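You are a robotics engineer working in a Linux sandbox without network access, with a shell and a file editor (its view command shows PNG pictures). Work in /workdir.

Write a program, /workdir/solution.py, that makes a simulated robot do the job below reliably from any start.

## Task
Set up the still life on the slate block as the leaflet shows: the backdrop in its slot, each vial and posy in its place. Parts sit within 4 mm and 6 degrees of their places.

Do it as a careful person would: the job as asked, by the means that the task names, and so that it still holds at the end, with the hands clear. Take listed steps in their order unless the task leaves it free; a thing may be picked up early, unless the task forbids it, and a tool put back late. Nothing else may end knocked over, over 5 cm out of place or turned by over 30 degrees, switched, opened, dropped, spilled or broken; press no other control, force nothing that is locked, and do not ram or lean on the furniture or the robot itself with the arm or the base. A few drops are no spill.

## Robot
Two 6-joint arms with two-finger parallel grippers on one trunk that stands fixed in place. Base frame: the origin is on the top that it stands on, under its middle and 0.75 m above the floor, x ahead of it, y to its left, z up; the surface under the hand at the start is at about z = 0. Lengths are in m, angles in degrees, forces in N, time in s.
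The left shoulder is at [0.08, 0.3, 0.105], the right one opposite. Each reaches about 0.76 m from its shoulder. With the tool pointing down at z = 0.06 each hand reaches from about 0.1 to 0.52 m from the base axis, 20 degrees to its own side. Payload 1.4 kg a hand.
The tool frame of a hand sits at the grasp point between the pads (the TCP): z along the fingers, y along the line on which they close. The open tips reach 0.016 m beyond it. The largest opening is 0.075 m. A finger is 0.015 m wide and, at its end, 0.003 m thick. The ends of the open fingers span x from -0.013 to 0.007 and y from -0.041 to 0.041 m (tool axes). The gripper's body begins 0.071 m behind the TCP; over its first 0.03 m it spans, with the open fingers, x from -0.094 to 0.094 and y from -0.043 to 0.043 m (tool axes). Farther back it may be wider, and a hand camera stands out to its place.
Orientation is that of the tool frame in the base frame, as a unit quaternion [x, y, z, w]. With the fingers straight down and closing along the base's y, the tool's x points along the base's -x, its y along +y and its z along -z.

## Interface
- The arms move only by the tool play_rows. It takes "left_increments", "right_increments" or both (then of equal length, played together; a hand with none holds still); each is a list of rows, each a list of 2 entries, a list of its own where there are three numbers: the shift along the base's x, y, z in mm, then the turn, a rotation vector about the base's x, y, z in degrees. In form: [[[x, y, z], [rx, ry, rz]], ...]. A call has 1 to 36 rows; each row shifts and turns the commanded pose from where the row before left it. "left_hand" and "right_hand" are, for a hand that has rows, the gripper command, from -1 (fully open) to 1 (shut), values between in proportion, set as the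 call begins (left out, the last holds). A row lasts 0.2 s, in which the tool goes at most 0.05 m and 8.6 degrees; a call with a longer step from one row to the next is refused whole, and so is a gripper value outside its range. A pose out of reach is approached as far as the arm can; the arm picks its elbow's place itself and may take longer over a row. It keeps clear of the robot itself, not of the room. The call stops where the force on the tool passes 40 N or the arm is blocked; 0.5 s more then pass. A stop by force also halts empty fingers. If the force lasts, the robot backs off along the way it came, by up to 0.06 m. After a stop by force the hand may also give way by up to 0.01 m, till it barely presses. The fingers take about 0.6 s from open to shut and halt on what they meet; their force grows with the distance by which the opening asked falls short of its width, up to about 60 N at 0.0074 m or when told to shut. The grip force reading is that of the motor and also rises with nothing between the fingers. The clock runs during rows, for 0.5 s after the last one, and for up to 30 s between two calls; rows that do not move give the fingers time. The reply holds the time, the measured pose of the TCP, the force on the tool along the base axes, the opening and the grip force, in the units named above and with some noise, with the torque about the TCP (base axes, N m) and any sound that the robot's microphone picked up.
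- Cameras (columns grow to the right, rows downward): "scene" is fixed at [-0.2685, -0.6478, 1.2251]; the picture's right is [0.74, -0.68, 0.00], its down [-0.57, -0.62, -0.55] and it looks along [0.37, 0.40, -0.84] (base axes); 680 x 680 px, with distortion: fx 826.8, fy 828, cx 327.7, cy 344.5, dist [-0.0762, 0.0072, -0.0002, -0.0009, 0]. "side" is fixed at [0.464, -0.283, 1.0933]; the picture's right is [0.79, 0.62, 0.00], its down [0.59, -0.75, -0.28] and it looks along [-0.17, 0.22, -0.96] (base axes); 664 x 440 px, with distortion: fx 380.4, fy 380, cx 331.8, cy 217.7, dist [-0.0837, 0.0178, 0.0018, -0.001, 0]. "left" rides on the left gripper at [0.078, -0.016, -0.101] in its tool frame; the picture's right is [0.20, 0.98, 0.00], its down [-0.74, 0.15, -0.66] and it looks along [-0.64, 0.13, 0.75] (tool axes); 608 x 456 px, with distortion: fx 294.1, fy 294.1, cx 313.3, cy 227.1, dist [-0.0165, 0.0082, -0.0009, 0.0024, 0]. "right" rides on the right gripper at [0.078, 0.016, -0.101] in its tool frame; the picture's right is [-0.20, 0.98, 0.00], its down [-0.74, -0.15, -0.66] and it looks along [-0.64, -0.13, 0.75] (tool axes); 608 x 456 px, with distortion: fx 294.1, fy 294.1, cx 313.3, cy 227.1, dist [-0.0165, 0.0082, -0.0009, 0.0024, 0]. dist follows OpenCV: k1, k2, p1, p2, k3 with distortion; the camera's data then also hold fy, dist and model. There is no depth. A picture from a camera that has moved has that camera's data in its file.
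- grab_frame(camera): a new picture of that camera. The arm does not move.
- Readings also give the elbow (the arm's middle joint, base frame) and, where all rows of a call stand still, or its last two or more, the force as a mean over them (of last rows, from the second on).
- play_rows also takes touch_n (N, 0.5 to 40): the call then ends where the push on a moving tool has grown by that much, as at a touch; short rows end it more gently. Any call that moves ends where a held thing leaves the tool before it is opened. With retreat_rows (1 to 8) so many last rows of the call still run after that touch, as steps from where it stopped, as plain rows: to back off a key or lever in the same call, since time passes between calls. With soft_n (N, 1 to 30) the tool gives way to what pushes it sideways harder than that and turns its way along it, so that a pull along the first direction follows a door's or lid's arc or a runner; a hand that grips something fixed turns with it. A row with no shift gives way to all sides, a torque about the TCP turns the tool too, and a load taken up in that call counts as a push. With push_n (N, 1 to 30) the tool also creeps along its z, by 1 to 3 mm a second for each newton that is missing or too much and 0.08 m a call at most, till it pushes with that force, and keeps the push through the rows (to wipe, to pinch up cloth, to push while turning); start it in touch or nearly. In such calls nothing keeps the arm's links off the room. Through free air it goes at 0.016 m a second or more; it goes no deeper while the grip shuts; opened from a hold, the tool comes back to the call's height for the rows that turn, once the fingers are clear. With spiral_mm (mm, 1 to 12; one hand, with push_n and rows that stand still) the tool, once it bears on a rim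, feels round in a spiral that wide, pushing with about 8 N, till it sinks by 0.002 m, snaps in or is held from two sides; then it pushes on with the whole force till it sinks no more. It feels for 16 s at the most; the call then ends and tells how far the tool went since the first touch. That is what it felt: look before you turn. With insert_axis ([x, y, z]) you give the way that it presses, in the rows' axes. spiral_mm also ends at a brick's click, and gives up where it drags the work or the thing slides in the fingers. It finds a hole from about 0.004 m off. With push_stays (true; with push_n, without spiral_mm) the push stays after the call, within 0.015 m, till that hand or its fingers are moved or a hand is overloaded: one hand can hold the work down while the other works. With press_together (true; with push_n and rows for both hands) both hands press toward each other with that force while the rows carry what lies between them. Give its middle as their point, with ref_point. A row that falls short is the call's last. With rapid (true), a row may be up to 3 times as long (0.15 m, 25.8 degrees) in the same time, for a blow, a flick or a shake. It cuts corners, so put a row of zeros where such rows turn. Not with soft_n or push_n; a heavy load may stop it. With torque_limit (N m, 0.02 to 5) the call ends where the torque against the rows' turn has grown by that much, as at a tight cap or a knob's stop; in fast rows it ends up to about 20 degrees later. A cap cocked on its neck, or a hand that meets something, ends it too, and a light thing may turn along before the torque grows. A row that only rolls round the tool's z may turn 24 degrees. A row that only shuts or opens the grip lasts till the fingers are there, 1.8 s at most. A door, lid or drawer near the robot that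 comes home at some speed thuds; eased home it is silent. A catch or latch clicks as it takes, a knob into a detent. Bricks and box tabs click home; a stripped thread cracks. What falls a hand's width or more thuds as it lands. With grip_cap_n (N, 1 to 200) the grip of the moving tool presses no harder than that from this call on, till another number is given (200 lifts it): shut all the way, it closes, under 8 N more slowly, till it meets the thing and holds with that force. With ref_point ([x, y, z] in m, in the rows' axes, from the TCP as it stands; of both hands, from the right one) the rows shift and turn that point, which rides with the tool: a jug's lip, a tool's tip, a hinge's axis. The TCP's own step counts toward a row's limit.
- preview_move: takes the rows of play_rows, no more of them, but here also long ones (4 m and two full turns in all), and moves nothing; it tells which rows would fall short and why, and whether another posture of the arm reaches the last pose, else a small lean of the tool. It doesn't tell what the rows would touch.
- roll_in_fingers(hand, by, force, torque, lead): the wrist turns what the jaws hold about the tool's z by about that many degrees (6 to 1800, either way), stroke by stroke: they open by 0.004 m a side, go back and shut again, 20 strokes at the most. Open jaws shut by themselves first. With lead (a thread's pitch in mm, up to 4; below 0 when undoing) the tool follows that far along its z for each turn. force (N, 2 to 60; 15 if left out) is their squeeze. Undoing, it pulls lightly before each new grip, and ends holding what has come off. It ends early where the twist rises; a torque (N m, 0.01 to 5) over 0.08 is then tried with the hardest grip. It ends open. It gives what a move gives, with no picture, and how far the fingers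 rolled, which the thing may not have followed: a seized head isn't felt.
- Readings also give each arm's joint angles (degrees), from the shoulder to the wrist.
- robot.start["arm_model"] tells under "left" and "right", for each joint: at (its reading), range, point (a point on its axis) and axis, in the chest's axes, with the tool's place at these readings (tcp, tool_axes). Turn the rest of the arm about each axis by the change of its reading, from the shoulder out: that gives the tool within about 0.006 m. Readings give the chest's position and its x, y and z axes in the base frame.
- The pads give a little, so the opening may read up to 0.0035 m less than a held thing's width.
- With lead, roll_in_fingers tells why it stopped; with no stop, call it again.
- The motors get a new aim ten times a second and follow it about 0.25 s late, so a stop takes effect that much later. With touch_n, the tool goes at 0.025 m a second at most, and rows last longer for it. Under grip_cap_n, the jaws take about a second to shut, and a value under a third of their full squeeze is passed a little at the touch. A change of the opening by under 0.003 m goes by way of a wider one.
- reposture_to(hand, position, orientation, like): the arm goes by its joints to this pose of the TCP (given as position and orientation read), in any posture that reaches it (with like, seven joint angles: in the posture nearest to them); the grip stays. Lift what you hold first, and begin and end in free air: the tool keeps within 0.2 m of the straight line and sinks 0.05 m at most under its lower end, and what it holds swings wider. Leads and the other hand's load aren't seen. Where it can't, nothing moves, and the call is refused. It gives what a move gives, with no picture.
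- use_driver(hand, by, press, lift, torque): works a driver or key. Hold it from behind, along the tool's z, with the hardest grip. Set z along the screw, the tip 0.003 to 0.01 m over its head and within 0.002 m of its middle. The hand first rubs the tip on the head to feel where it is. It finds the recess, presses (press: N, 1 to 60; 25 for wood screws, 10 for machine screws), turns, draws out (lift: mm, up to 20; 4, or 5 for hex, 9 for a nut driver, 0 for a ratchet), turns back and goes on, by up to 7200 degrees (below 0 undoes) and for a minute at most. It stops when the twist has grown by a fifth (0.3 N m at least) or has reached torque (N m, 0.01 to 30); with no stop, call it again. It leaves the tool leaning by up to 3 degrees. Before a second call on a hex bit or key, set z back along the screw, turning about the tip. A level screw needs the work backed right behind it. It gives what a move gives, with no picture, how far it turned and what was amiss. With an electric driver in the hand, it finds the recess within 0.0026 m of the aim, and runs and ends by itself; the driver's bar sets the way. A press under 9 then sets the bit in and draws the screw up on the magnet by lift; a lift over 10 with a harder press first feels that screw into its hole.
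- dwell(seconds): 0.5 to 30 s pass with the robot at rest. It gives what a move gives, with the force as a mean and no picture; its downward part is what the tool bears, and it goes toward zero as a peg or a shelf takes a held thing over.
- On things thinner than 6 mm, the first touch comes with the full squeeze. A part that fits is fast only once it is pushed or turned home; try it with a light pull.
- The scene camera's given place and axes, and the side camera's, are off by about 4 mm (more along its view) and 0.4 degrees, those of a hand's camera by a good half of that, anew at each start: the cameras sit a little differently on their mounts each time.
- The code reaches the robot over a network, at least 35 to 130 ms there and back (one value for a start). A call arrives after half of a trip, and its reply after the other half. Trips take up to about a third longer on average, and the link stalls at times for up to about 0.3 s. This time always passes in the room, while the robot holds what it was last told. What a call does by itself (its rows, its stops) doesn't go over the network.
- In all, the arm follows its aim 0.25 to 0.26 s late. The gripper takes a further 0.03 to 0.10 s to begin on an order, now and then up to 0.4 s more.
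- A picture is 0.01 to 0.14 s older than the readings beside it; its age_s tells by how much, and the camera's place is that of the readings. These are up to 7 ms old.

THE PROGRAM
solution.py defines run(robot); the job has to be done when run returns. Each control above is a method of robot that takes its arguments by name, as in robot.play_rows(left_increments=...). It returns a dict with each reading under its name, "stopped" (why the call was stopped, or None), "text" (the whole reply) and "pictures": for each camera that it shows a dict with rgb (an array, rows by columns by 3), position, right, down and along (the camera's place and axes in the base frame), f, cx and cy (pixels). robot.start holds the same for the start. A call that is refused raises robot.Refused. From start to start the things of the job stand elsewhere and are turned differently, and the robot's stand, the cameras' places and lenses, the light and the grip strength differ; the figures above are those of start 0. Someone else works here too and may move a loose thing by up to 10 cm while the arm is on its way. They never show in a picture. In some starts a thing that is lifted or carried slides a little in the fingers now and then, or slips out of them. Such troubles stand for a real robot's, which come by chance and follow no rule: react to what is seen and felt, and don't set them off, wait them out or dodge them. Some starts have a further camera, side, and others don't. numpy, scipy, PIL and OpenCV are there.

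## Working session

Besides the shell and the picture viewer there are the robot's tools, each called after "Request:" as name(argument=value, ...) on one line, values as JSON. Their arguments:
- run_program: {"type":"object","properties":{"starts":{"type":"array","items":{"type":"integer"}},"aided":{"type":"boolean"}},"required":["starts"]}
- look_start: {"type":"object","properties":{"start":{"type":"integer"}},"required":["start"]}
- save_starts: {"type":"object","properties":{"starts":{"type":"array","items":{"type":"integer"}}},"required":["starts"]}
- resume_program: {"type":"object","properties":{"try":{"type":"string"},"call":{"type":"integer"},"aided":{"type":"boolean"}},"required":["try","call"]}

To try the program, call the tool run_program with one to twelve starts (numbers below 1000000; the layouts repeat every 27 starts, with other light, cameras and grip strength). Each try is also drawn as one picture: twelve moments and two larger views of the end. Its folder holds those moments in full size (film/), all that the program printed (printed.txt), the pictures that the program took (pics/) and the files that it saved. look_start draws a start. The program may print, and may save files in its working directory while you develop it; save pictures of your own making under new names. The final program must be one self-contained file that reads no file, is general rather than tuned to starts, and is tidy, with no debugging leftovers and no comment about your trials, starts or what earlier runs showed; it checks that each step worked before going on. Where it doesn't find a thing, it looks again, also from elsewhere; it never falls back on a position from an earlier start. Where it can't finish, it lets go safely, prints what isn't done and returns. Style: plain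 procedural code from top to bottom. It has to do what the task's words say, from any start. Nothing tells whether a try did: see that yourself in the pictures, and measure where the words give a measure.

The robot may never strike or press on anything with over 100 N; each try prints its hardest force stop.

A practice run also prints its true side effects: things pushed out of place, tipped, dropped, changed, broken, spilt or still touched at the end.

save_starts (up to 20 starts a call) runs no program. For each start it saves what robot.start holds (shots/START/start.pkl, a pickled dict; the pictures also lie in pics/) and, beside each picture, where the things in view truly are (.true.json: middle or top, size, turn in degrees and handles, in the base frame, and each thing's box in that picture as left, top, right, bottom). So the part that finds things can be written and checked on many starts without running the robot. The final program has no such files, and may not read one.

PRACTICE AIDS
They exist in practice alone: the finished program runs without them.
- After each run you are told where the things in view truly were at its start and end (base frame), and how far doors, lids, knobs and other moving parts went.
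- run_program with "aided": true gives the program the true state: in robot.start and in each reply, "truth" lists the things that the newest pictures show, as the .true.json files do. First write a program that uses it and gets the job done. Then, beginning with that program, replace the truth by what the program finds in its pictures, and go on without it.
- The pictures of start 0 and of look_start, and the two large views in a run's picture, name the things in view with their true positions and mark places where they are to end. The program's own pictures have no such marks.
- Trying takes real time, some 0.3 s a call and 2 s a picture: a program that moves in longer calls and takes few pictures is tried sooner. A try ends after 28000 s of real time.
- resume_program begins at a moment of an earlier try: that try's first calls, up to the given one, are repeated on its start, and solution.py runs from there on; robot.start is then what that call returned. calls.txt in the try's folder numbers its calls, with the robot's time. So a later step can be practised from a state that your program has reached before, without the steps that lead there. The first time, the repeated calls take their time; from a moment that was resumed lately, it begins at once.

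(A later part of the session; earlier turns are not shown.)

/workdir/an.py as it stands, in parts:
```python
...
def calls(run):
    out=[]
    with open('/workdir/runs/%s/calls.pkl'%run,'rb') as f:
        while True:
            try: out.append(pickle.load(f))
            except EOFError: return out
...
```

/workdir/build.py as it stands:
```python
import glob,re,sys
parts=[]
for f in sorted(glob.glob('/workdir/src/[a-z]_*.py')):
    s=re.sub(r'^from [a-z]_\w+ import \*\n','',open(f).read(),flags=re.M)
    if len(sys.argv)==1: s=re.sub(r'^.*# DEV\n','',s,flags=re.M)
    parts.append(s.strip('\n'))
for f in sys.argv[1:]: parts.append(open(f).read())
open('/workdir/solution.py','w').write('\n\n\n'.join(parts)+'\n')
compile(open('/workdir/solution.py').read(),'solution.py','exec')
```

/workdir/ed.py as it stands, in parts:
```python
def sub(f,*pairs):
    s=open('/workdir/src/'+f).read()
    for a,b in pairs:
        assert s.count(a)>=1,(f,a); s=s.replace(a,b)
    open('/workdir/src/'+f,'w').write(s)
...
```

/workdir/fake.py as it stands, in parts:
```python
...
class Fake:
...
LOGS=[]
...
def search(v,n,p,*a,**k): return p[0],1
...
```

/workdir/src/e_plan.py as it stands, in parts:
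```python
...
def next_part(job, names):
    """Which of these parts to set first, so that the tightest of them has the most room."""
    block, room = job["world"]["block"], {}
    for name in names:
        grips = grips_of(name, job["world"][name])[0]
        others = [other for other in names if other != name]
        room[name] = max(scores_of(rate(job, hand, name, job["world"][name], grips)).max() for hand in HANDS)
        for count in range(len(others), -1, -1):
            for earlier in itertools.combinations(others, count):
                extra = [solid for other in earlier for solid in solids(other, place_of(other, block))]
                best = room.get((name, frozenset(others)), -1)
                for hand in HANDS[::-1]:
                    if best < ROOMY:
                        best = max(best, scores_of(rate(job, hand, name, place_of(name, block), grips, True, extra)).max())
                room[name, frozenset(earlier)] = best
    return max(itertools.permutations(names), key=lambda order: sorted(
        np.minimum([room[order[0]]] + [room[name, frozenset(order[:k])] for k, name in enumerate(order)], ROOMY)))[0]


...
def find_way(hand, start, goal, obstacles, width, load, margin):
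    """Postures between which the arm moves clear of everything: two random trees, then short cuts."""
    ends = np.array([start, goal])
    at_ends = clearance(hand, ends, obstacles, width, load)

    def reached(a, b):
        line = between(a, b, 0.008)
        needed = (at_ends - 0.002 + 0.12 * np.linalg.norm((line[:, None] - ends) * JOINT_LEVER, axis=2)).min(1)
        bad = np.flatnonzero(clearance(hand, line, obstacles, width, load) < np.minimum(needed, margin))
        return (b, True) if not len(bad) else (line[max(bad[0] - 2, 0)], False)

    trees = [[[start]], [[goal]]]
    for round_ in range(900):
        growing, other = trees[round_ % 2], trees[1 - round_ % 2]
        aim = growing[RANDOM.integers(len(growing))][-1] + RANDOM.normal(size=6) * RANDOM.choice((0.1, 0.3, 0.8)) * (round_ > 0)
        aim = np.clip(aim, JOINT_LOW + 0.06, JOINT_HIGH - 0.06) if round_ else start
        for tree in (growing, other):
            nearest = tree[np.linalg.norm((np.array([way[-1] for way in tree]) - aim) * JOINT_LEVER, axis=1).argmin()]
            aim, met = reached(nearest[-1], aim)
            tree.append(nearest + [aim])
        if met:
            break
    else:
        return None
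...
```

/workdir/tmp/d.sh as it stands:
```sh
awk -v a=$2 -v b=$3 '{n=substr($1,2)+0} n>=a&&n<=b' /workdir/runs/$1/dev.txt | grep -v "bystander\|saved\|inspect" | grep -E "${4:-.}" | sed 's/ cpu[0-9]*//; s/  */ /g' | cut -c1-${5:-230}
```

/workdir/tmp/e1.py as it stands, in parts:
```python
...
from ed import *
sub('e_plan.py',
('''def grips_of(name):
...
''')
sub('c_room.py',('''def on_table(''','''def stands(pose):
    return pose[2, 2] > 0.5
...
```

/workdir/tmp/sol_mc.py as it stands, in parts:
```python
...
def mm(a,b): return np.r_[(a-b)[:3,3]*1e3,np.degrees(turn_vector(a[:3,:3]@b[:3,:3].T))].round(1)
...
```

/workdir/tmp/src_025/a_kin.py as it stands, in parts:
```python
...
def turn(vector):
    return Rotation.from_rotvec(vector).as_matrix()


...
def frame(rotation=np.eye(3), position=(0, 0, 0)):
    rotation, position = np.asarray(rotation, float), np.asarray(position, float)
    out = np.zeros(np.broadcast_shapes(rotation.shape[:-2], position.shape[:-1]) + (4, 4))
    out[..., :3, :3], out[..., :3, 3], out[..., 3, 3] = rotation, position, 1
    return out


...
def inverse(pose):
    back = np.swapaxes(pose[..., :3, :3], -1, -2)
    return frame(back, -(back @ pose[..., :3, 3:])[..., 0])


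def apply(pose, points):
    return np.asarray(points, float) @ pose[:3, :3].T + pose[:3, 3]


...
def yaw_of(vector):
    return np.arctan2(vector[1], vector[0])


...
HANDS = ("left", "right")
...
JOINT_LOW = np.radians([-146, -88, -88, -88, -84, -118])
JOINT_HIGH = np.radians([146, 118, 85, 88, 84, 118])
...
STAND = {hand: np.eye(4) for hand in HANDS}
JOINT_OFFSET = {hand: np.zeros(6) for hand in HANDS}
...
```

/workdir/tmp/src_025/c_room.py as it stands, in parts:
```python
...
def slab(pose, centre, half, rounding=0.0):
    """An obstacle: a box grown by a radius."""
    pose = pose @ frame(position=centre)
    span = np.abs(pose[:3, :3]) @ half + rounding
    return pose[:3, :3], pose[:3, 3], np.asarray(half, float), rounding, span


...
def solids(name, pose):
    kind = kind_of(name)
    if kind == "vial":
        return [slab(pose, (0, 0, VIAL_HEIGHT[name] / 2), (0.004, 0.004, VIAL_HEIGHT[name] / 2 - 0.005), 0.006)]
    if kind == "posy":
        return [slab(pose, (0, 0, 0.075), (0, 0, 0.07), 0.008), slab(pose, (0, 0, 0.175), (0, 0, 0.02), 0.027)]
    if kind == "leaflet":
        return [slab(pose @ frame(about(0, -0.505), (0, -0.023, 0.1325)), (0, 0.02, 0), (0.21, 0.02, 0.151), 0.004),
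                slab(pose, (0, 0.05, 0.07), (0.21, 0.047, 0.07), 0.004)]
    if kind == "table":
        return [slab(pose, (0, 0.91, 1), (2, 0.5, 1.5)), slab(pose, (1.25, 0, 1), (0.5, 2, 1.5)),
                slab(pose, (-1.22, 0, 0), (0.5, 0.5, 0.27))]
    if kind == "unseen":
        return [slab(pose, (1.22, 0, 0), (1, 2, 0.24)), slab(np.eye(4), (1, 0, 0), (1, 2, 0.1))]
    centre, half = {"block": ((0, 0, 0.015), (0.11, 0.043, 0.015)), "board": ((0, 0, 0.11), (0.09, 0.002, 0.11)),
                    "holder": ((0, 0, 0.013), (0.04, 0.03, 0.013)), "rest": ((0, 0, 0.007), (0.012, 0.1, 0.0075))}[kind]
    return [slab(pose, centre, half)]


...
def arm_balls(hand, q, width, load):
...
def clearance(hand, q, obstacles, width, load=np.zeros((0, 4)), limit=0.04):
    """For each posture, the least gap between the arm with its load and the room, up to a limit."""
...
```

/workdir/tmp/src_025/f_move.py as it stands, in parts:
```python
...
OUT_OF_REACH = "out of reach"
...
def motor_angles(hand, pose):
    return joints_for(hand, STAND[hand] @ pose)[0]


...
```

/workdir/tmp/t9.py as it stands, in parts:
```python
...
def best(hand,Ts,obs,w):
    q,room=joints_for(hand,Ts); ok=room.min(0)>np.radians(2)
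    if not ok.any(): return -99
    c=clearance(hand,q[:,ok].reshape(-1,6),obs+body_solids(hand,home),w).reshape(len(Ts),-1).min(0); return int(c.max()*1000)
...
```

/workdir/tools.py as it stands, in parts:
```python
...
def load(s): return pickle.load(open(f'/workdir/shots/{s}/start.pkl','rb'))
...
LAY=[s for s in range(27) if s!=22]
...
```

```bash
cd /workdir && cat > tmp/t75.py <<'E'
exec(open('/workdir/an.py').read())
for d in sorted(glob.glob('/workdir/runs/0*/calls.pkl')):
    run=d.split('/')[-2]
    if run<'016': continue
    try: job=pickle.load(open(sorted(glob.glob('/workdir/runs/%s/job_*.pkl'%run))[-1],'rb'))[0]
    except Exception as e: continue
    T=job['world']['table']; print(int(run[9:])%27,run,(T[:2,3]*1000).round(),round(np.degrees(yaw_of(T[:3,0])),1),'right end',(apply(T,(.6,0,0))[:2]*1000).round())
E
python tmp/t75.py | sort -n; grep -n "table" src/d_see.py src/g_map.py | cut -c1-220
```

```text
1 016_start28 [ 312. -100.] -44.9 right end [ 737. -524.]
1 018_start55 [ 311. -101.] -45.1 right end [ 734. -525.]
1 023_start109 [ 308. -102.] -44.5 right end [ 736. -523.]
1 025_start163 [308. -98.] -44.9 right end [ 733. -521.]
2 019_start29 [ 338. -207.] -44.9 right end [ 763. -631.]
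2 020_start29 [ 339. -210.] -44.8 right end [ 764. -632.]
2 020_start56 [ 337. -204.] -44.9 right end [ 762. -628.]
2 023_start83 [ 339. -206.] -45.0 right end [ 763. -630.]
3 016_start30 [ 373. -173.] -44.6 right end [ 800. -595.]
3 025_start165 [ 379. -175.] -44.6 right end [ 806. -597.]
4 016_start31 [ 382. -173.] -44.9 right end [ 807. -596.]
4 018_start58 [ 377. -173.] -44.9 right end [ 802. -596.]
5 019_start32 [ 305. -175.] -45.1 right end [ 729. -600.]
5 023_start113 [ 306. -176.] -44.8 right end [ 732. -599.]
5 024_start140 [ 305. -177.] -44.9 right end [ 731. -600.]
6 016_start33 [ 382. -172.] -44.9 right end [ 807. -595.]
6 018_start60 [ 386. -176.] -45.1 right end [ 809. -601.]
6 023_start114 [ 383. -172.] -44.8 right end [ 809. -595.]
6 024_start114 [ 382. -173.] -44.8 right end [ 808. -595.]
6 025_start168 [ 385. -174.] -45.0 right end [ 809. -598.]
7 016_start34 [ 378. -174.] -45.1 right end [ 801. -600.]
7 017_start34 [ 378. -174.] -45.0 right end [ 802. -598.]
7 018_start61 [ 370. -168.] -44.7 right end [ 796. -590.]
8 016_start35 [ 340. -188.] -89.7 right end [ 343. -788.]
8 017_start35 [ 339. -188.] -89.8 right end [ 341. -788.]
8 018_start62 [ 344. -186.] -90.0 right end [ 345. -786.]
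8 025_start170 [ 346. -186.] -89.9 right end [ 347. -786.]
9 019_start36 [ 350. -187.] -89.7 right end [ 353. -787.]
10 019_start37 [ 339. -179.] -90.2 right end [ 337. -779.]
11 024_start146 [ 336. -190.] -90.5 right end [ 331. -790.]
11 025_start173 [ 342. -189.] -90.2 right end [ 340. -789.]
12 019_start39 [ 380. -176.] -45.1 right end [ 804. -600.]
12 023_start120 [ 386. -177.] -45.0 right end [ 811. -601.]
12 024_start120 [ 387. -179.] -44.6 right end [ 815. -601.]
13 016_start40 [ 295. -136.] -89.3 right end [ 302. -736.]
13 019_start40 [ 296. -137.] -89.9 right end [ 298. -737.]
15 019_start42 [342.  15.] -89.9 right end [ 343. -585.]
15 023_start123 [344.  11.] -90.3 right end [ 340. -588.]
15 024_start123 [340.  12.] -90.2 right end [ 338. -588.]
15 025_start177 [344.  17.] -89.8 right end [ 347. -583.]
16 019_start43 [244. -86.] -90.0 right end [ 244. -686.]
16 020_start43 [242. -85.] -90.0 right end [ 242. -685.]
16 023_start70 [246. -91.] -90.1 right end [ 246. -691.]
17 019_start44 [ 374. -174.] -44.9 right end [ 800. -597.]
18 020_start45 [345. -90.] -89.6 right end [ 350. -690.]
18 023_start126 [338. -92.] -90.0 right end [ 339. -692.]
18 025_start180 [339. -89.] -90.2 right end [ 337. -689.]
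19 020_start46 [347. -83.] -89.9 right end [ 349. -683.]
19 024_start127 [345. -83.] -89.7 right end [ 348. -683.]
20 020_start47 [ 377. -176.] -45.0 right end [ 801. -600.]
21 020_start48 [ 345. -209.] -45.1 right end [ 768. -634.]
23 020_start50 [ 346. -186.] -89.9 right end [ 347. -786.]
23 021_start50 [ 346. -186.] -89.9 right end [ 347. -786.]
23 024_start131 [ 338. -185.] -89.5 right end [ 342. -785.]
24 016_start51 [ 379. -178.] -44.7 right end [ 806. -600.]
25 016_start52 [ 376. -178.] -45.1 right end [ 800. -603.]
25 018_start79 [ 375. -178.] -45.2 right end [ 798. -604.]
25 023_start133 [ 378. -175.] -45.0 right end [ 802. -600.]
25 024_start133 [ 378. -175.] -45.0 right end [ 802. -600.]
25 025_start187 [ 376. -173.] -45.2 right end [ 799. -599.]
26 024_start80 [338. 121.] -89.8 right end [ 340. -479.]
26 025_start188 [338. 117.] -89.8 right end [ 340. -483.]
src/d_see.py:128:    if kind == "table":
src/d_see.py:262:def coloured_places(views, key, table, z, count):
src/d_see.py:263:    """The spots at this height over the table that most look like the colour."""
src/d_see.py:265:    places = places[on_table(table, places, 0.025)] + z * UP
src/d_see.py:288:def find_table(views):
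src/d_see.py:292:    return search(views, "table", poses, np.diag([0.015, 0.015, 0, 0, 0, 0.025]), gap=0.025)
src/d_see.py:295:def likely_poses(views, name, table):
src/d_see.py:296:    """Poses from which to search for a thing as it stands or lies on the table, how far to vary them, and how coarsely."""
src/d_see.py:298:        poses = table @ level_poses(grid((-0.45, 0.45), (-0.1, 0.33), 0.02), np.arange(-30, 31, 5))
src/d_see.py:303:        places = coloured_places(views, "wood", table, 0.015, 700)[:, None] + grid((-0.03, 0.04), (-0.03, 0.04), 0.01)
src/d_see.py:307:        return level_poses(coloured_places(views, name, table, VIAL_HEIGHT[name] / 2, 400), [0]), (0.005, 0.005, 0, 0, 0, 0), 0.012
src/d_see.py:308:    poses = level_poses(coloured_places(views, name, table, 0.022, 120), np.arange(0, 360, 3))
src/d_see.py:312:def find_anywhere(views, name, table):
src/d_see.py:314:    poses, spread, gap = likely_poses(views, name, table)
src/d_see.py:322:    """The best match for a thing that has been pushed along the table."""
src/d_see.py:333:def find_fallen(views, name, table):
src/d_see.py:334:    """The best matches for a vial (either way round) or a posy that lies on the bare table."""
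src/d_see.py:336:        poses = level_poses(coloured_places(views, name, table, 0.022, 120), np.arange(0, 360, 3))
src/d_see.py:340:    poses = lying(level_poses(coloured_places(views, name, table, VIAL_RADIUS, 150), np.arange(0, 180, 10)), VIAL_RADIUS, half)
src/g_map.py:29:    """From now on the thing is taken to be near this pose: resting on the table, or within a doubt about a hinge."""
src/g_map.py:76:    return [solid for other, pose in job["world"].items() if other not in (*names, "table", "unseen") for solid in solids(other, pose)]
src/g_map.py:221:    """Searches the views for a thing anywhere on the table or in further poses; the one whose outline fits best counts."""
src/g_map.py:223:    for pose in itertools.islice(find_anywhere(views, name, job["world"]["table"]), 3):
src/g_map.py:308:    """Finds the table and all things from high up, looking again from elsewhere for those not seen at first."""
src/g_map.py:311:    table = find_table(job["views"])[0]
src/g_map.py:313:        lift_clear(job, hand, table)
src/g_map.py:333:    job["world"]["table"] = find_table(views)[0]
src/g_map.py:336:    job["world"]["table"] = find_table(views)[0]
src/g_map.py:337:    job["world"]["leaflet"] = next(find_anywhere(views, "leaflet", job["world"]["table"]))
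src/g_map.py:349:    """More pictures of the table, or of the part of it near a point, with both hands and the fixed cameras."""
src/g_map.py:384:    for name in ("table", "leaflet", "rest"):
```

View /workdir/runs/024_start80/film.png

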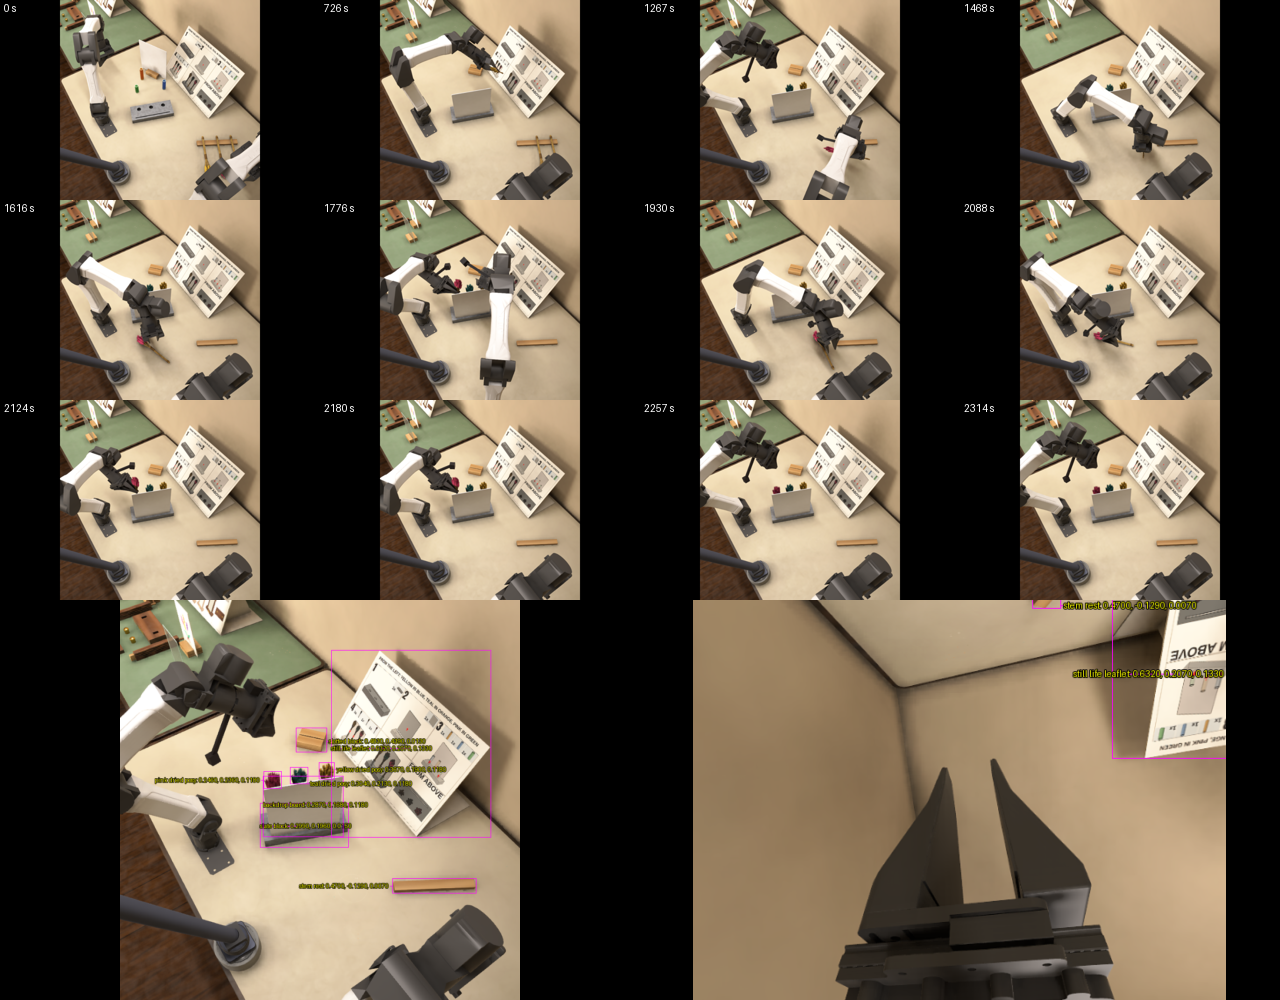

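```bash
cd /workdir && cat > tmp/t76.py <<'E'
exec(open('/workdir/an.py').read())
for d in sorted(glob.glob('/workdir/runs/0*/calls.pkl')):
    run=d.split('/')[-2]
    if run<'019' or run[:3]=='021': continue
    try: job,a,b,c=pickle.load(open(sorted(glob.glob('/workdir/runs/%s/job_*.pkl'%run))[-1],'rb'))
    except Exception as e: continue
    STAND.update(a); JOINT_OFFSET.update(b)
    T=job['world']['table']; best={}
    for n,k,kw,out in calls(run):
        if k!='play_rows': continue
        h='right' if 'right_increments' in kw else 'left'
        P=frame(Rotation.from_quat(out[h+'_orientation']).as_matrix(),out[h+'_position']); q=motor_angles(h,P)
        C,r,_,_=arm_balls(h,q[None],out[h+'_width'],np.zeros((0,4))); L=apply(inverse(T),C[0])
        for key,v in (('right',(L[:,0]+r).max()),('far',(L[:,1]+r).max()),('left',(-L[:,0]+r).max())):
            if v>best.get(key,(0,))[0]: best[key]=(round(float(v),3),n)
        if out.get('stopped') and 'outside' in out['stopped']: print(int(run[9:])%27,'   contact',n,(L[:,0]+r).max().round(3))
    print(int(run[9:])%27,run,best)
E
python tmp/t76.py | sort -n
```

```text
1 023_start109 {'far': (0.35, 29), 'left': (0.63, 65), 'right': (0.355, 147)}
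1 025_start163 {'far': (0.318, 1), 'left': (0.678, 515), 'right': (0.403, 346)}
2 019_start29 {'far': (0.377, 28), 'left': (0.706, 63), 'right': (0.427, 385)}
2 020_start29 {'far': (0.38, 28), 'left': (0.707, 426), 'right': (0.357, 232)}
2 020_start56 {'far': (0.361, 10), 'left': (0.719, 67), 'right': (0.359, 329)}
2 023_start83 {'far': (0.361, 10), 'left': (0.707, 575), 'right': (0.383, 480)}
3 025_start165 {'far': (0.372, 32), 'left': (0.71, 440), 'right': (0.435, 397)}
5 019_start32 {'far': (0.384, 499), 'left': (0.691, 499), 'right': (0.446, 468)}
5 023_start113 {'far': (0.372, 10), 'left': (0.679, 61), 'right': (0.436, 517)}
5 024_start140 {'far': (0.377, 1173), 'left': (0.697, 563), 'right': (0.441, 445)}
6 023_start114 {'far': (0.377, 583), 'left': (0.714, 102), 'right': (0.371, 526)}
6 024_start114 {'far': (0.379, 578), 'left': (0.71, 138), 'right': (0.371, 625)}
6 025_start168 {'far': (0.377, 498), 'left': (0.711, 138), 'right': (0.374, 436)}
8 025_start170 {'left': (0.625, 4), 'right': (0.553, 52), 'far': (0.251, 285)}
9 019_start36 {'left': (0.682, 429), 'right': (0.482, 271), 'far': (0.251, 161)}
10 019_start37 {'left': (0.652, 29), 'right': (0.377, 383), 'far': (0.226, 131)}
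11 024_start146 {'left': (0.649, 203), 'right': (0.608, 1006), 'far': (0.239, 1120)}
11 025_start173 {'left': (0.667, 24), 'right': (0.421, 343), 'far': (0.24, 294)}
12 019_start39 {'far': (0.338, 367), 'left': (0.711, 454), 'right': (0.358, 272)}
12 023_start120 {'far': (0.361, 29), 'left': (0.713, 267), 'right': (0.163, 56)}
12 024_start120 {'far': (0.374, 340), 'left': (0.723, 241), 'right': (0.361, 464)}
13 019_start40 {'far': (0.26, 255), 'left': (0.652, 30), 'right': (0.454, 320)}
15 019_start42 {'left': (0.59, 31), 'right': (0.547, 451), 'far': (0.225, 46)}
15 023_start123 {'left': (0.592, 32), 'right': (0.581, 625), 'far': (0.253, 592)}
15 024_start123 {'left': (0.692, 213), 'right': (0.471, 475), 'far': (0.222, 49)}
15 025_start177 {'left': (0.69, 201), 'right': (0.527, 215), 'far': (0.209, 51)}
16 019_start43 {'far': (0.267, 37), 'left': (0.687, 268), 'right': (0.58, 57)}
16 020_start43 {'far': (0.306, 288), 'left': (0.687, 238), 'right': (0.46, 93)}
16 023_start70 {'far': (0.358, 487), 'left': (0.694, 213), 'right': (0.443, 258)}
17 019_start44 {'far': (0.308, 10), 'left': (0.708, 98), 'right': (0.438, 378)}
18 020_start45 {'left': (0.534, 4), 'right': (0.474, 326), 'far': (0.269, 51)}
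18 023_start126 {'left': (0.546, 30), 'right': (0.452, 312), 'far': (0.264, 51)}
18 025_start180 {'left': (0.571, 30), 'right': (0.473, 283), 'far': (0.244, 254)}
19 020_start46 {'left': (0.677, 323), 'right': (0.508, 53), 'far': (0.272, 188)}
19 024_start127 {'left': (0.611, 29), 'right': (0.458, 56), 'far': (0.273, 153)}
20 020_start47 {'far': (0.315, 95), 'left': (0.713, 451), 'right': (0.436, 262)}
21 020_start48 {'far': (0.377, 29), 'left': (0.72, 65), 'right': (0.435, 408)}
23 020_start50 {'left': (0.666, 29), 'right': (0.43, 272), 'far': (0.251, 337)}
23 024_start131 {'left': (0.688, 374), 'right': (0.566, 320), 'far': (0.248, 278)}
25 023_start133 {'far': (0.365, 105), 'left': (0.715, 160), 'right': (0.316, 232)}
25 024_start133 {'far': (0.368, 647), 'left': (0.717, 535), 'right': (0.418, 366)}
25 025_start187 {'far': (0.363, 333), 'left': (0.715, 326), 'right': (0.408, 500)}
26    contact 545 0.632
26    contact 975 0.618
26    contact 976 0.617
26 024_start80 {'left': (0.632, 75), 'right': (0.634, 546), 'far': (0.287, 786)}
26 025_start188 {'left': (0.635, 69), 'right': (0.58, 529), 'far': (0.276, 390)}
```

```bash
cd /workdir && python - <<'E'
from ed import *
sub('c_room.py',('slab(pose, (1.25, 0, 1), (0.5, 2, 1.5))','slab(pose, (1.11, 0, 1), (0.5, 2, 1.5))'))
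E
cat > tmp/t77.py <<'E'
exec(open('/workdir/an.py').read())
for run in sys.argv[1:]:
    job,a,b,c=pickle.load(open(sorted(glob.glob('/workdir/runs/%s/job_*.pkl'%run))[-1],'rb')); STAND.update(a); JOINT_OFFSET.update(b)
    aim={}; E={h:[] for h in HANDS}; prev=None
    def pose(o,h): return frame(Rotation.from_quat(o[h+'_orientation']).as_matrix(),o[h+'_position'])
    C=[c for c in calls(run) if c[1]=='play_rows']
    for n,k,kw,out in C:
        h='right' if 'right_increments' in kw else 'left'
        if h not in aim: aim[h]=pose(out,h); continue
        rows=kw[h+'_increments']
        if out['stopped']: rows=rows[:int(_re.search(r'row (\d+)',out['stopped'])[1])]
        for d,r in rows: aim[h]=frame(turn(np.radians(r))@aim[h][:3,:3],aim[h][:3,3]+np.array(d)/1000)
        e=np.degrees(motor_angles(h,pose(out,h))-motor_angles(h,aim[h])); m=mm(pose(out,h),aim[h])
        E[h].append(np.r_[e,np.linalg.norm(m[:3]),np.linalg.norm(m[3:]),np.linalg.norm(out[h+'_contact_force'])])
        if out['stopped']: print('  ',n,e.round(1),m, 'dur/rows %.2f'%((out['clock']-prev)/len(rows)))
        if out['stopped'] or OUT_OF_REACH in out['text']: aim[h]=pose(out,h)
        prev=out['clock']
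    for h in HANDS: X=np.array(E[h]); print(run,h,'sd',X[:,:6].std(0),'p50',np.percentile(X[:,6:],50,0),'max',X[:,6:].max(0))
E
python tmp/t77.py 025_start165 025_start168 025_start170 025_start187 016_start30
```

```text
   44 [0.4 0.7 0.4 1.4 0.1 1.9] [-1.5 -1.2 -6.4 -0.6  0.4  0.3] dur/rows 0.26
   62 [-0.3  1.5 -0.6 -0.1  1.2  0. ] [-3.1  0.8 -2.4 -1.4  0.3 -0.2] dur/rows 0.38
   67 [-1.  -0.1  0.3  3.1  1.7  2.3] [  0.7  -2.6 -10.2  -0.9   1.6   0.3] dur/rows 0.43
   197 [-3.9  5.3 -1.3 -8.9 -0.5 -7.9] [ 65.1 -23.5 -15.3  -2.6 -11.2  -0.9] dur/rows 0.45
   216 [  2.    5.3 -13.6  11.3  -3.1  -4.8] [-2.1  1.4 14.3 -2.1  0.  -2.5] dur/rows 0.25
   290 [0.1 0.9 1.3 1.2 0.5 0.3] [ -4.6   3.6 -19.8   1.4   3.1   0.1] dur/rows 0.29
   335 [-0.3 -2.3 -0.6  1.6  0.1 -1.2] [ 1.6 -4.7  8.2  0.6 -0.   0.6] dur/rows 0.40
   337 [ 0.1  0.   0.3  0.1 -0.3  0.4] [ 0.2 -1.3 -1.7 -0.2 -0.2 -0.3] dur/rows 0.36
   340 [-0.  -0.1  0.1 -0.1  0.1 -0.1] [ 0.   0.1 -0.1  0.1  0.1  0. ] dur/rows 1.50
025_start165 left sd [0.5  0.54 0.79 1.18 0.9  0.53] p50 [3.08 1.21 1.37] max [9.41 2.97 4.8 ]
025_start165 right sd [0.51 1.   1.28 1.59 0.93 0.95] p50 [3.15 0.89 1.37] max [70.88 11.53 31.56]
025_start168 left sd [0.52 0.47 0.53 0.99 0.8  0.76] p50 [2.22 0.84 1.15] max [8.41 3.42 3.43]
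025_start168 right sd [0.35 0.36 0.44 0.63 0.63 0.61] p50 [2.64 0.51 1.1 ] max [15.83  3.95  8.96]
025_start170 left sd [0.25 0.44 0.54 0.75 0.48 0.38] p50 [3.18 0.66 1.32] max [21.16  3.31  7.47]
025_start170 right sd [0.23 0.44 0.46 0.76 0.48 0.55] p50 [2.32 0.62 1.12] max [15.73  3.27  4.33]
025_start187 left sd [0.28 0.42 0.62 0.6  0.41 0.5 ] p50 [3.39 0.68 1.41] max [14.47  2.72  4.06]
025_start187 right sd [0.2  0.34 0.45 0.56 0.49 0.45] p50 [2.24 0.57 1.24] max [15.66  3.93  4.43]
   169 [-0.4  0.4  0.9 -1.1  0.7  1.1] [-1.3 -1.8 -5.  -0.1  1.   0.5] dur/rows 0.25
   663 [ 0.1  0.3 -0.9 -0.6  0.5 -1. ] [-2.8  0.3  6.5 -0.6 -1.3 -0.1] dur/rows 0.42
016_start30 left sd [0.46 0.53 0.82 1.   0.53 0.72] p50 [3.87 0.78 1.34] max [7.92 2.82 4.41]
016_start30 right sd [0.23 0.43 0.52 1.09 0.53 1.79] p50 [2.77 0.67 1.43] max [29.14 10.46  6.56]
```

```bash
cd /workdir && python - <<'E'
exec(open('/workdir/an.py').read())
C=calls('025_start165')
for n,k,kw,out in C:
    if k=='grab_frame': continue
    for h in HANDS:
        if np.linalg.norm(out[h+'_contact_force'])>6: print(n,k,[x for x in kw],h,out[h+'_contact_force'],out[h+'_ft_torque'],out[h+'_joint angles'],out[h+'_position'])
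E
sh tmp/d.sh 025_start165 190 220; sh tmp/d.sh 025_start165 330 350; python build.py dev.py; (OMP_NUM_THREADS=1 timeout 500 python fake.py x 26 14 15 16 26 14 15 | cut -c1-200)
```

```text
196 play_rows ['right_increments'] right [-17.7, -1.2, -26.1] [0.09, -0.61, -0.04] [9.2, 27.9, 0.0, 28.8, 63.8, 45.5, -12.5] [0.5014, -0.1169, 0.3848]
475 play_rows ['right_increments'] right [6.2, -1.5, 0.9] [0.04, 0.04, 0.02] [-15.0, 47.6, 0.0, 58.0, 59.0, 100.0, 49.1] [0.5479, -0.4269, 0.033]
[193 408s] wide blue [-0.3 -0.08 -1.04 0.18 -0.57 0. ] True
[193 408s] REVIEW blue 2 [-0.6 -0.2 -0.2] true [-0.8 -0.3 0. ] tilt 0
[193 408s] PLAN orange 0.019 right (-2,78,-45) None
[197 423s] STOPPED stopped in row 2 (right hand): the force on the tool passed its limit at 40 N (the readings are from after the stop); the commanded pose is now the measured one
[197 423s] TROUBLE the right arm was stopped: stopped in row 2 (right hand): the force on the tool passed its limit at 40 N (the readings are from after the stop); the commanded pose is now the measured one ['work_on', 'bring', 'r
[200 432s] PLAN orange 0.019 right (-2,78,-45) None
[214 456s] gripped orange change [-0.1 0. 0.1 0. -0. -0. ] width 0.0192 miss [-0.3 -1.3 -0.4 -0.3 0.3 -0. ]
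[216 464s] STOPPED stopped in row 26 (right hand): the arm was blocked; the commanded pose is now the measured one
[216 464s] TROUBLE the right arm was stopped: stopped in row 26 (right hand): the arm was blocked; the commanded pose is now the measured one ['work_on', 'bring', 'set_in', 'approach', 'travel'] 
[335 707s] STOPPED stopped in row 18 (right hand): the arm was blocked; the commanded pose is now the measured one
[337 711s] STOPPED stopped in row 11 (right hand): the arm was blocked; the commanded pose is now the measured one
[338 711s] confirmed teal true err [-0.9 1. 1.3] tilt 85.0/85
[338 711s] PLAN teal 0.013 right (5,107,-58) None
[340 722s] STOPPED stopped in row 1 (right hand): the arm was blocked; the commanded pose is now the measured one
The still life is set up. 0 26 clock 1023 pics 293 cpu 30 plans 13 set() MB 175
The still life is set up. 0 14 clock 822 pics 262 cpu 30 plans 11 set() MB 176
The still life is set up. 8 15 clock 888 pics 257 cpu 63 plans 12 set() MB 176
The still life is set up. 0 16 clock 847 pics 268 cpu 49 plans 13 {"(RuntimeError('no grip brings the teal posy to its place'), ['work_on', 'bring'], '')"} MB 181
The still life is set up. 0 26 clock 1047 pics 291 cpu 26 plans 13 set() MB 183
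The still life is set up. 1 14 clock 867 pics 264 cpu 31 plans 11 set() MB 183
The still life is set up. 8 15 clock 928 pics 266 cpu 66 plans 12 set() MB 183
```

```bash
cd /workdir && sed -n 1,143p src/a_kin.py | grep -n "JOINT_LOW\|JOINT_HIGH\|LOOKOUT\|PARKED" ; cat > tmp/t78.py <<'E'
import sys; A=sys.argv[1:]; sys.argv=['x','x']
exec(open('/workdir/fake.py').read().split("for s in (LAY")[0])
import io,contextlib
RANDOM=np.random.default_rng(int(A[0]))
for s in map(int,A[1:]):
    f=Fake(s); LOGS.clear(); o=io.StringIO()
    with contextlib.redirect_stdout(o): run(f)
    print(s,o.getvalue().strip().split('\n')[-1][:30],' '.join('%s:%d%s'%(a[1][:2],a[2]*1000,'*' if a[5] is not None else '') if a[0]=='PLAN' else '!'+str(a[1])[:18] for a in LOGS if a[0]=='TROUBLE' or a[0]=='PLAN' and a[4]!='held'),flush=True)
E
(OMP_NUM_THREADS=1 timeout 500 python tmp/t78.py 1 16 16 16 16 16 16 16 16 > tmp/f0.txt & OMP_NUM_THREADS=1 timeout 500 python tmp/t78.py 2 26 14 18 19 13 26 14 15 > tmp/f1.txt; wait); cat tmp/f0.txt tmp/f1.txt
```

```text
95:JOINT_LOW = np.radians([-146, -88, -88, -88, -84, -118])
96:JOINT_HIGH = np.radians([146, 118, 85, 88, 84, 118])
98:PARKED = {hand: np.radians([0, -35, 8, 70, 0, 0]) for hand in HANDS}
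99:LOOKOUT = np.radians([0, -25, -5, 80, 0, 0])
141:    low, high = JOINT_LOW + np.maximum(JOINT_OFFSET[hand], 0), JOINT_HIGH + np.minimum(JOINT_OFFSET[hand], 0)
16 The still life is set up. bo:20 bl:18 or:19 gr:10 ye:12* pi:13* pi:13 ye:11 te:12* te:12
16 The still life is set up. bo:20 bl:18 or:19 gr:10 ye:14* pi:13* pi:13 te:12* ye:13 te:12
16 The still life is set up. bo:21 bl:18 or:19 gr:10 ye:13* pi:13* pi:13 ye:12 te:12* te:12
16 The still life is set up. bo:20 bl:18 or:19 gr:10 ye:13* pi:12* !no grip brings the !no grip brings the !no grip brings the te:3* pi:11 ye:12 te:11* te:12
16 The still life is set up. bo:19 bl:18 or:19 gr:10 ye:13* pi:12* ye:13 te:13* pi:11 te:12
16 The still life is set up. bo:20 bl:18 or:19 gr:10 ye:12* pi:14* ye:11 te:13* te:12 pi:13
16 The still life is set up. bo:20 bl:18 or:19 gr:10 ye:14* pi:13* ye:13 te:13* pi:13 te:12
16 The still life is set up. bo:20 bl:18 or:19 gr:10 ye:12* pi:14* ye:11 te:13* te:12 pi:13
26 The still life is set up. bo:13 bl:18 or:19 gr:10 ye:12* ye:11 te:13* te:12 pi:13* pi:13
14 The still life is set up. bo:13 bl:19 or:20 gr:10 ye:17 te:13 pi:12* pi:11
18 The still life is set up. bo:16 bl:19 or:20 !the orange vial do gr:10 ye:18 te:14 pi:18
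19 The still life is set up. bo:19 bl:18 or:19 gr:10 ye:12* pi:13* pi:12 te:11* te:11 ye:11* ye:11
13 The still life is set up. bo:22 bl:18 or:18 gr:10 ye:12* ye:11 te:13* te:12 pi:12* pi:11
26 The still life is set up. bo:13 bl:18 or:19 gr:10 ye:12* ye:11 te:12* te:12 pi:13* pi:13
14 The still life is set up. bo:13 !the board can't be bl:19 or:20 gr:10 ye:17 te:13 pi:12* pi:11
15 The still life is set up. bo:19 bl:18 gr:10 or:19 ye:13* pi:9 te:11* ye:12 te:9
```

```bash
cd /workdir && python - <<'E'
from ed import *
sub('e_plan.py',('np.minimum([room[order[0]]] + [','np.minimum([1.5 * room[order[0]]] + ['))
E
python build.py dev.py; sed -i "s/str(a\[1\])\[:18\]/str(a[1])[:30]/; s/if a\[0\]=='PLAN' else '!'/if a[0]=='PLAN' else 'H%d'%(a[1]*1000) if a[0]=='HANDOVER' else '!'/; s/if a\[0\]=='TROUBLE' or/if a[0] in('TROUBLE','HANDOVER') or/" tmp/t78.py
(OMP_NUM_THREADS=1 timeout 560 python tmp/t78.py 1 16 16 16 16 1 6 12 19 20 24 15 25 17 > tmp/f0.txt & OMP_NUM_THREADS=1 timeout 560 python tmp/t78.py 2 14 14 14 14 14 14 14 14 24 24 24 7 3 > tmp/f1.txt; wait); cat tmp/f0.txt tmp/f1.txt
```

```text
16 The still life is set up. bo:20 H20 bl:18 or:19 gr:10 ye:12* ye:11 te:13* te:12 pi:13* pi:12
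16 The still life is set up. bo:21 H21 bl:18 or:19 gr:10 ye:14* ye:13 te:13* te:12 pi:13* pi:12
16 The still life is set up. bo:19 H18 bl:18 or:19 gr:10 ye:12* ye:13 te:13* te:12 pi:13* pi:12
16 The still life is set up. bo:19 H20 bl:18 or:19 gr:10 ye:13* ye:12 te:13* te:12 pi:13* pi:13
1 The still life is set up. bo:22 bl:16 gr:9* gr:9 or:18 ye:12* ye:11 te:11* te:10 pi:10* pi:10
6 The still life is set up. bo:15 H16 bl:19 gr:9 or:14 pi:10* pi:12 te:7* te:11 ye:13* ye:12
12 The still life is set up. bo:18 H18 bl:19 gr:10 or:20 ye:12* ye:11 te:13* te:12 pi:13* pi:12
19 The still life is set up. bo:20 H20 bl:18 or:19 gr:10 ye:13* ye:12 te:13* te:12 pi:13* pi:12
20 The still life is set up. bo:17 H19 bl:19 gr:10 or:19 ye:12* ye:11 te:11* te:12 pi:12* pi:12
24 The still life is set up. bo:8 H8 bl:19 or:10 gr:9 te:8* te:8 ye:9* ye:7 pi:12* pi:12
14 The still life is set up. bo:13 H13 H6 H13 !the board can't be set in with H6 H13 H18 bl:19 or:20 gr:10 ye:17 te:13 pi:12* pi:11
14 The still life is set up. bo:13 H12 H14 bl:19 or:20 gr:10 ye:17 te:13 pi:12* pi:11
14 The still life is set up. bo:12 H12 H17 bl:19 or:20 gr:10 ye:17 te:13 pi:12* pi:11
14 The still life is set up. bo:12 H13 H19 bl:19 or:20 gr:10 ye:17 te:13 pi:12* pi:11
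14 The still life is set up. bo:13 H13 H18 bl:19 or:20 gr:10 ye:17 te:13 pi:12* pi:11
14 The still life is set up. bo:12 H13 H19 bl:19 or:20 gr:10 ye:17 te:13 pi:12* pi:11
14 The still life is set up. bo:13 H13 H19 bl:19 or:20 gr:10 ye:17 te:13 pi:12* pi:11
14 The still life is set up. bo:13 H13 H19 bl:19 or:20 gr:10 ye:17 te:13 pi:12* pi:11
24 The still life is set up. bo:8 H8 bl:19 or:10 gr:9 te:9* te:9 ye:9* ye:7 pi:12* pi:12
24 The still life is set up. bo:8 H8 bl:19 or:10 gr:9 te:9* te:9 ye:9* ye:7 pi:12* pi:11
24 The still life is set up. bo:10 H9 bl:19 or:10 gr:9 te:8* te:8 ye:9* ye:7 pi:12* pi:12
7 The still life is set up. bo:21 bl:18 or:18 gr:10 ye:11* ye:11 te:13* te:12 pi:12* pi:11
```

```bash
cd /workdir && python - <<'E'
from ed import *
sub('e_plan.py',('''    at_ends = clearance(hand, ends, obstacles, width, load)
''','''    at_ends = clearance(hand, ends, obstacles, width, load)
    low, high = JOINT_LOW + 0.06, JOINT_HIGH - 0.06
    low[2] = np.clip(ends[:, 2].min() - 0.1, low[2], -0.7)  # a stretched elbow magnifies friction in the force reading
'''),('np.clip(aim, JOINT_LOW + 0.06, JOINT_HIGH - 0.06)','np.clip(aim, low, high)'))
E
cat > tmp/t79.py <<'E'
import re,glob,numpy as np
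np.set_printoptions(precision=1,suppress=True,linewidth=200)
v=lambda s:np.array(s.split(),float)
err={}; end={}
for f in sorted(glob.glob('/workdir/runs/0*/dev.txt')):
    run=f.split('/')[-2]
    if run<'019' or run[:3]=='021': continue
    t=open(f).read()
    for m in re.finditer(r'REVIEW (\w+) (\d+) \[(.*?)\] true \[(.*?)\]',t):
        e,tr=v(m[3]),v(m[4]); err.setdefault(m[1],[]).append((np.hypot(*e[:2]),np.hypot(*tr[:2]),np.hypot(*(e-tr)[:2]),run))
    m=re.search('END (.*)',t)
    if m:
        for n,x in re.findall(r"\('(\w+)', '\[(.*?)\]",m[1]): end.setdefault(n,[]).append((np.linalg.norm(v(x)),run))
for n in err:
    E=np.array([e[:3] for e in err[n]]); print(n,len(E),'err p50/90/max',np.percentile(E[:,2],[50,90,100]),'true>3.5: est',np.sort(E[E[:,1]>3.5,0])[:12])
for n in end: print(n,len(end[n]),[(round(float(a),1),b) for a,b in sorted(end[n])[::-1][:6]])
E
python tmp/t79.py
```

```text
board 126 err p50/90/max [0.7 1.3 6.4] true>3.5: est [ 1.4  4.5  5.8 13.3]
blue 43 err p50/90/max [0.6 1.1 1.4] true>3.5: est []
orange 42 err p50/90/max [0.5 0.8 1. ] true>3.5: est []
green 44 err p50/90/max [0.5 0.9 1.3] true>3.5: est []
yellow 77 err p50/90/max [0.7 1.2 1.8] true>3.5: est [3.2]
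teal 72 err p50/90/max [0.5 1.2 2.2] true>3.5: est []
pink 82 err p50/90/max [0.7 1.1 1.9] true>3.5: est [3.8 4.1 4.3 4.4 4.4 5.2 5.4]
board 44 [(8.7, '023_start123'), (2.9, '019_start32'), (2.1, '019_start36'), (1.9, '023_start83'), (1.9, '019_start29'), (1.7, '024_start120')]
blue 44 [(276.5, '023_start120'), (1.6, '024_start80'), (1.2, '024_start140'), (1.1, '020_start48'), (1.1, '019_start36'), (1.0, '024_start146')]
orange 44 [(331.2, '024_start127'), (159.9, '023_start133'), (138.8, '023_start109'), (1.1, '023_start83'), (1.1, '019_start29'), (1.0, '025_start163')]
green 44 [(1.5, '020_start29'), (1.1, '023_start133'), (0.9, '025_start163'), (0.9, '024_start114'), (0.9, '023_start109'), (0.9, '019_start39')]
yellow 44 [(309.1, '023_start109'), (295.3, '023_start120'), (249.3, '024_start127'), (213.4, '023_start133'), (196.1, '023_start114'), (121.8, '023_start123')]
teal 44 [(356.6, '024_start127'), (331.3, '024_start140'), (308.4, '023_start109'), (285.1, '023_start120'), (260.8, '023_start133'), (174.0, '020_start50')]
pink 44 [(470.6, '020_start56'), (384.4, '023_start109'), (377.7, '020_start50'), (374.1, '024_start127'), (340.5, '024_start146'), (294.0, '023_start120')]
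```

```bash
cd /workdir && grep -H "END" runs/025*/dev.txt runs/019*/dev.txt | sed "s/tilt [0-9]*//g; s/[',()]//g; s/  */ /g; s/runs.//; s/.dev.txt.*END//" | cut -c1-220; grep -H "REVIEW board" runs/0[12]*/dev.txt | python -c "
import sys,re,numpy as np
for l in sys.stdin:
    m=re.search(r'REVIEW board \d+ \[(.*?)\] true \[(.*?)\]',l)
    if m and l>'runs/019' and np.abs(np.array(m[1].split(),float)-np.array(m[2].split(),float))[:2].max()>1.8: print(l[:170].strip())
"; grep -c "STRAIGHTEN" runs/025*/dev.txt; grep -h OFFER runs/025*/dev.txt | awk '{print $5,$6}' | sort | uniq -c
```

```text
025_start163 board [-0.2 0.6 0. ] blue [-0.6 0.1 0. ] orange [-1. 0.2 0. ] green [-0.8 -0.5 -0. ] yellow [ 0.5 -1.5 0. ] teal [-0.2 0.8 0. ] pink [-2.2 -0.3 0. ] 
025_start165 board [-1.3 0.2 0. ] blue [ 0.1 -0.4 0. ] orange [-0.6 -0. 0. ] green [-0.3 0.3 -0. ] yellow [-0.8 -0.3 0. ] teal [-1.5 1.1 0. ] pink [-1.2 1.4 0. ] 
025_start168 board [ 0.3 -0.4 0. ] blue [0.7 0.6 0. ] orange [-0.3 0.2 0. ] green [ 0.2 -0. -0. ] yellow [2.1 0.7 0. ] teal [-0.9 -0.6 0. ] pink [ 1.7 -1.3 0. ] 
025_start170 board [0.1 1.2 0. ] blue [0.7 0. 0. ] orange [ 0.2 -0.1 0. ] green [-0.4 0.7 -0. ] yellow [ 0.8 -1. 0. ] teal [-0.8 -0.2 0. ] pink [-1.4 0.6 0. ] 
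025_start173 board [ 0. -0. 0.] blue [-0. -0. 0.] orange [ 1. -0. 0.] green [-0. -0. -0.] yellow [-0. -1. 0.] teal [ 0. -1. 0.] pink [-0. -0. 0.] 
025_start177 board [1. 0.8 0. ] blue [-0.1 0.8 0. ] orange [0.2 0.1 0. ] green [-0.4 -0.1 -0. ] yellow [-1.9 1.7 0. ] teal [ 0.6 -1.2 0. ] pink [ 0. -1.5 0. ] 
025_start180 board [-0.2 -0.6 0. ] blue [ 0.4 -0.1 0. ] orange [ 0.1 -0.2 0. ] green [-0.1 -0.4 -0. ] yellow [-0.5 1. 0. ] teal [-0.8 -0.1 0. ] pink [-1.1 -0.2 0. ] 
025_start187 board [-0.4 0.6 0. ] blue [ 0.8 -0.2 0. ] orange [-0.1 -0. 0. ] green [-0.2 -0.4 -0. ] yellow [ 0.3 -1.1 0. ] teal [ 1.6 -1.1 0. ] pink [ 0.6 -0.9 0. ] 
025_start188 board [ 0.6 -0.5 0. ] blue [ 0.3 -0.6 0. ] orange [ 0.8 -0. 0. ] green [-0.5 -0.2 -0. ] yellow [-2. -0.4 0. ] teal [ 1.6 -1.9 0. ] pink [0.4 0.2 0. ] 
019_start29 board [1.9 0.3 0. ] blue [0.8 0.4 0. ] orange [ 1.1 -0.3 0. ] green [ 0.5 -0.6 -0. ] yellow [1.2 1.3 0. ] teal [0.6 1. 0. ] pink [0.9 0.3 0. ] 
019_start32 board [-0.7 -2.8 0. ] blue [-0.6 -0.2 0. ] orange [-0.5 -0. 0. ] green [-0.3 0.1 -0. ] yellow [0. 1.1 0. ] teal [-2.4 -0.6 0. ] pink [ 1. -0.5 0. ] 
019_start36 board [2. 0.6 0. ] blue [-0.1 1.1 0. ] orange [ 0.1 -0.4 0. ] green [ 0.1 0.3 -0. ] yellow [-0.1 1.1 0. ] teal [-0.3 -1.3 0. ] pink [ 0.7 -1. 0. ] 
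019_start37 board [1. 0.8 0. ] blue [0.2 0.3 0. ] orange [-0.7 0.5 0. ] green [-0.4 -0. -0. ] yellow [-0.6 -0.9 0. ] teal [-1.9 1.3 0. ] pink [-1. -2.2 0. ] 
019_start39 board [0.3 0.1 0. ] blue [-0.2 0.9 0. ] orange [-0.1 0.3 0. ] green [ 0.7 0.5 -0. ] yellow [1.2 0.9 0. ] teal [-0.8 -0.4 0. ] pink [-1.4 -0.3 0. ] 
019_start40 board [ 0.3 -0.6 0. ] blue [-0.1 0. 0. ] orange [-0.2 -0.2 0. ] green [-0.2 -0.5 -0. ] yellow [-1.3 -0.8 0. ] teal [1. 0.6 0. ] pink [-0.4 -1.5 0. ] 
019_start42 board [ 0.6 -0.1 0. ] blue [-0.1 0.8 0. ] orange [0.2 0.1 0. ] green [-0.4 -0.1 -0. ] yellow [-0.6 2.1 0. ] teal [-0.3 -0.8 0. ] pink [-0.9 -1. 0. ] 
019_start43 board [ 0.1 -1. 0. ] blue [-0.2 -0.5 0. ] orange [0.4 0.2 0. ] green [ 0.4 0.1 -0. ] yellow [ 0.6 -1.1 0. ] teal [-0.4 0.8 0. ] pink [-0.4 0.7 0. ] 
019_start44 board [1. 1.2 0. ] blue [0.2 0.1 0. ] orange [0. 0.2 0. ] green [-0.1 0.3 -0. ] yellow [0.8 0.9 0. ] teal [ 0.8 -0.4 0. ] pink [1.1 1.9 0. ] 
runs/019_start29/dev.txt:[203 456s cpu79] REVIEW board 3 [-0.8  1.2  2.5] true [-7.   0.2 10. ] tilt 7
runs/019_start29/dev.txt:[314 656s cpu105] REVIEW board 3 [-13.3  -0.7   2.4] true [-7.   0.2 10. ] tilt 7
runs/019_start42/dev.txt:[473 935s cpu132] REVIEW board 2 [-1.3 -0.5  0.2] true [ 0.6 -0.1  0. ] tilt 0
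runs/020_start43/dev.txt:[593 1132s cpu175] REVIEW board 3 [-1.7 -0.6 -2.6] true [ 0.7 -0.2  0. ] tilt 0
runs/023_start83/dev.txt:[578 1144s cpu183] REVIEW board 5 [-0.2  0.5  0.3] true [1.9 0.3 0. ] tilt 0
runs/025_start163/dev.txt:0
runs/025_start165/dev.txt:1
runs/025_start168/dev.txt:0
runs/025_start170/dev.txt:1
runs/025_start173/dev.txt:2
runs/025_start177/dev.txt:0
runs/025_start180/dev.txt:0
runs/025_start187/dev.txt:1
runs/025_start188/dev.txt:0
      9 blue 1
      9 board 1
      9 green 1
      9 orange 1
      9 pink 1
      9 teal 1
      9 yellow 1
```

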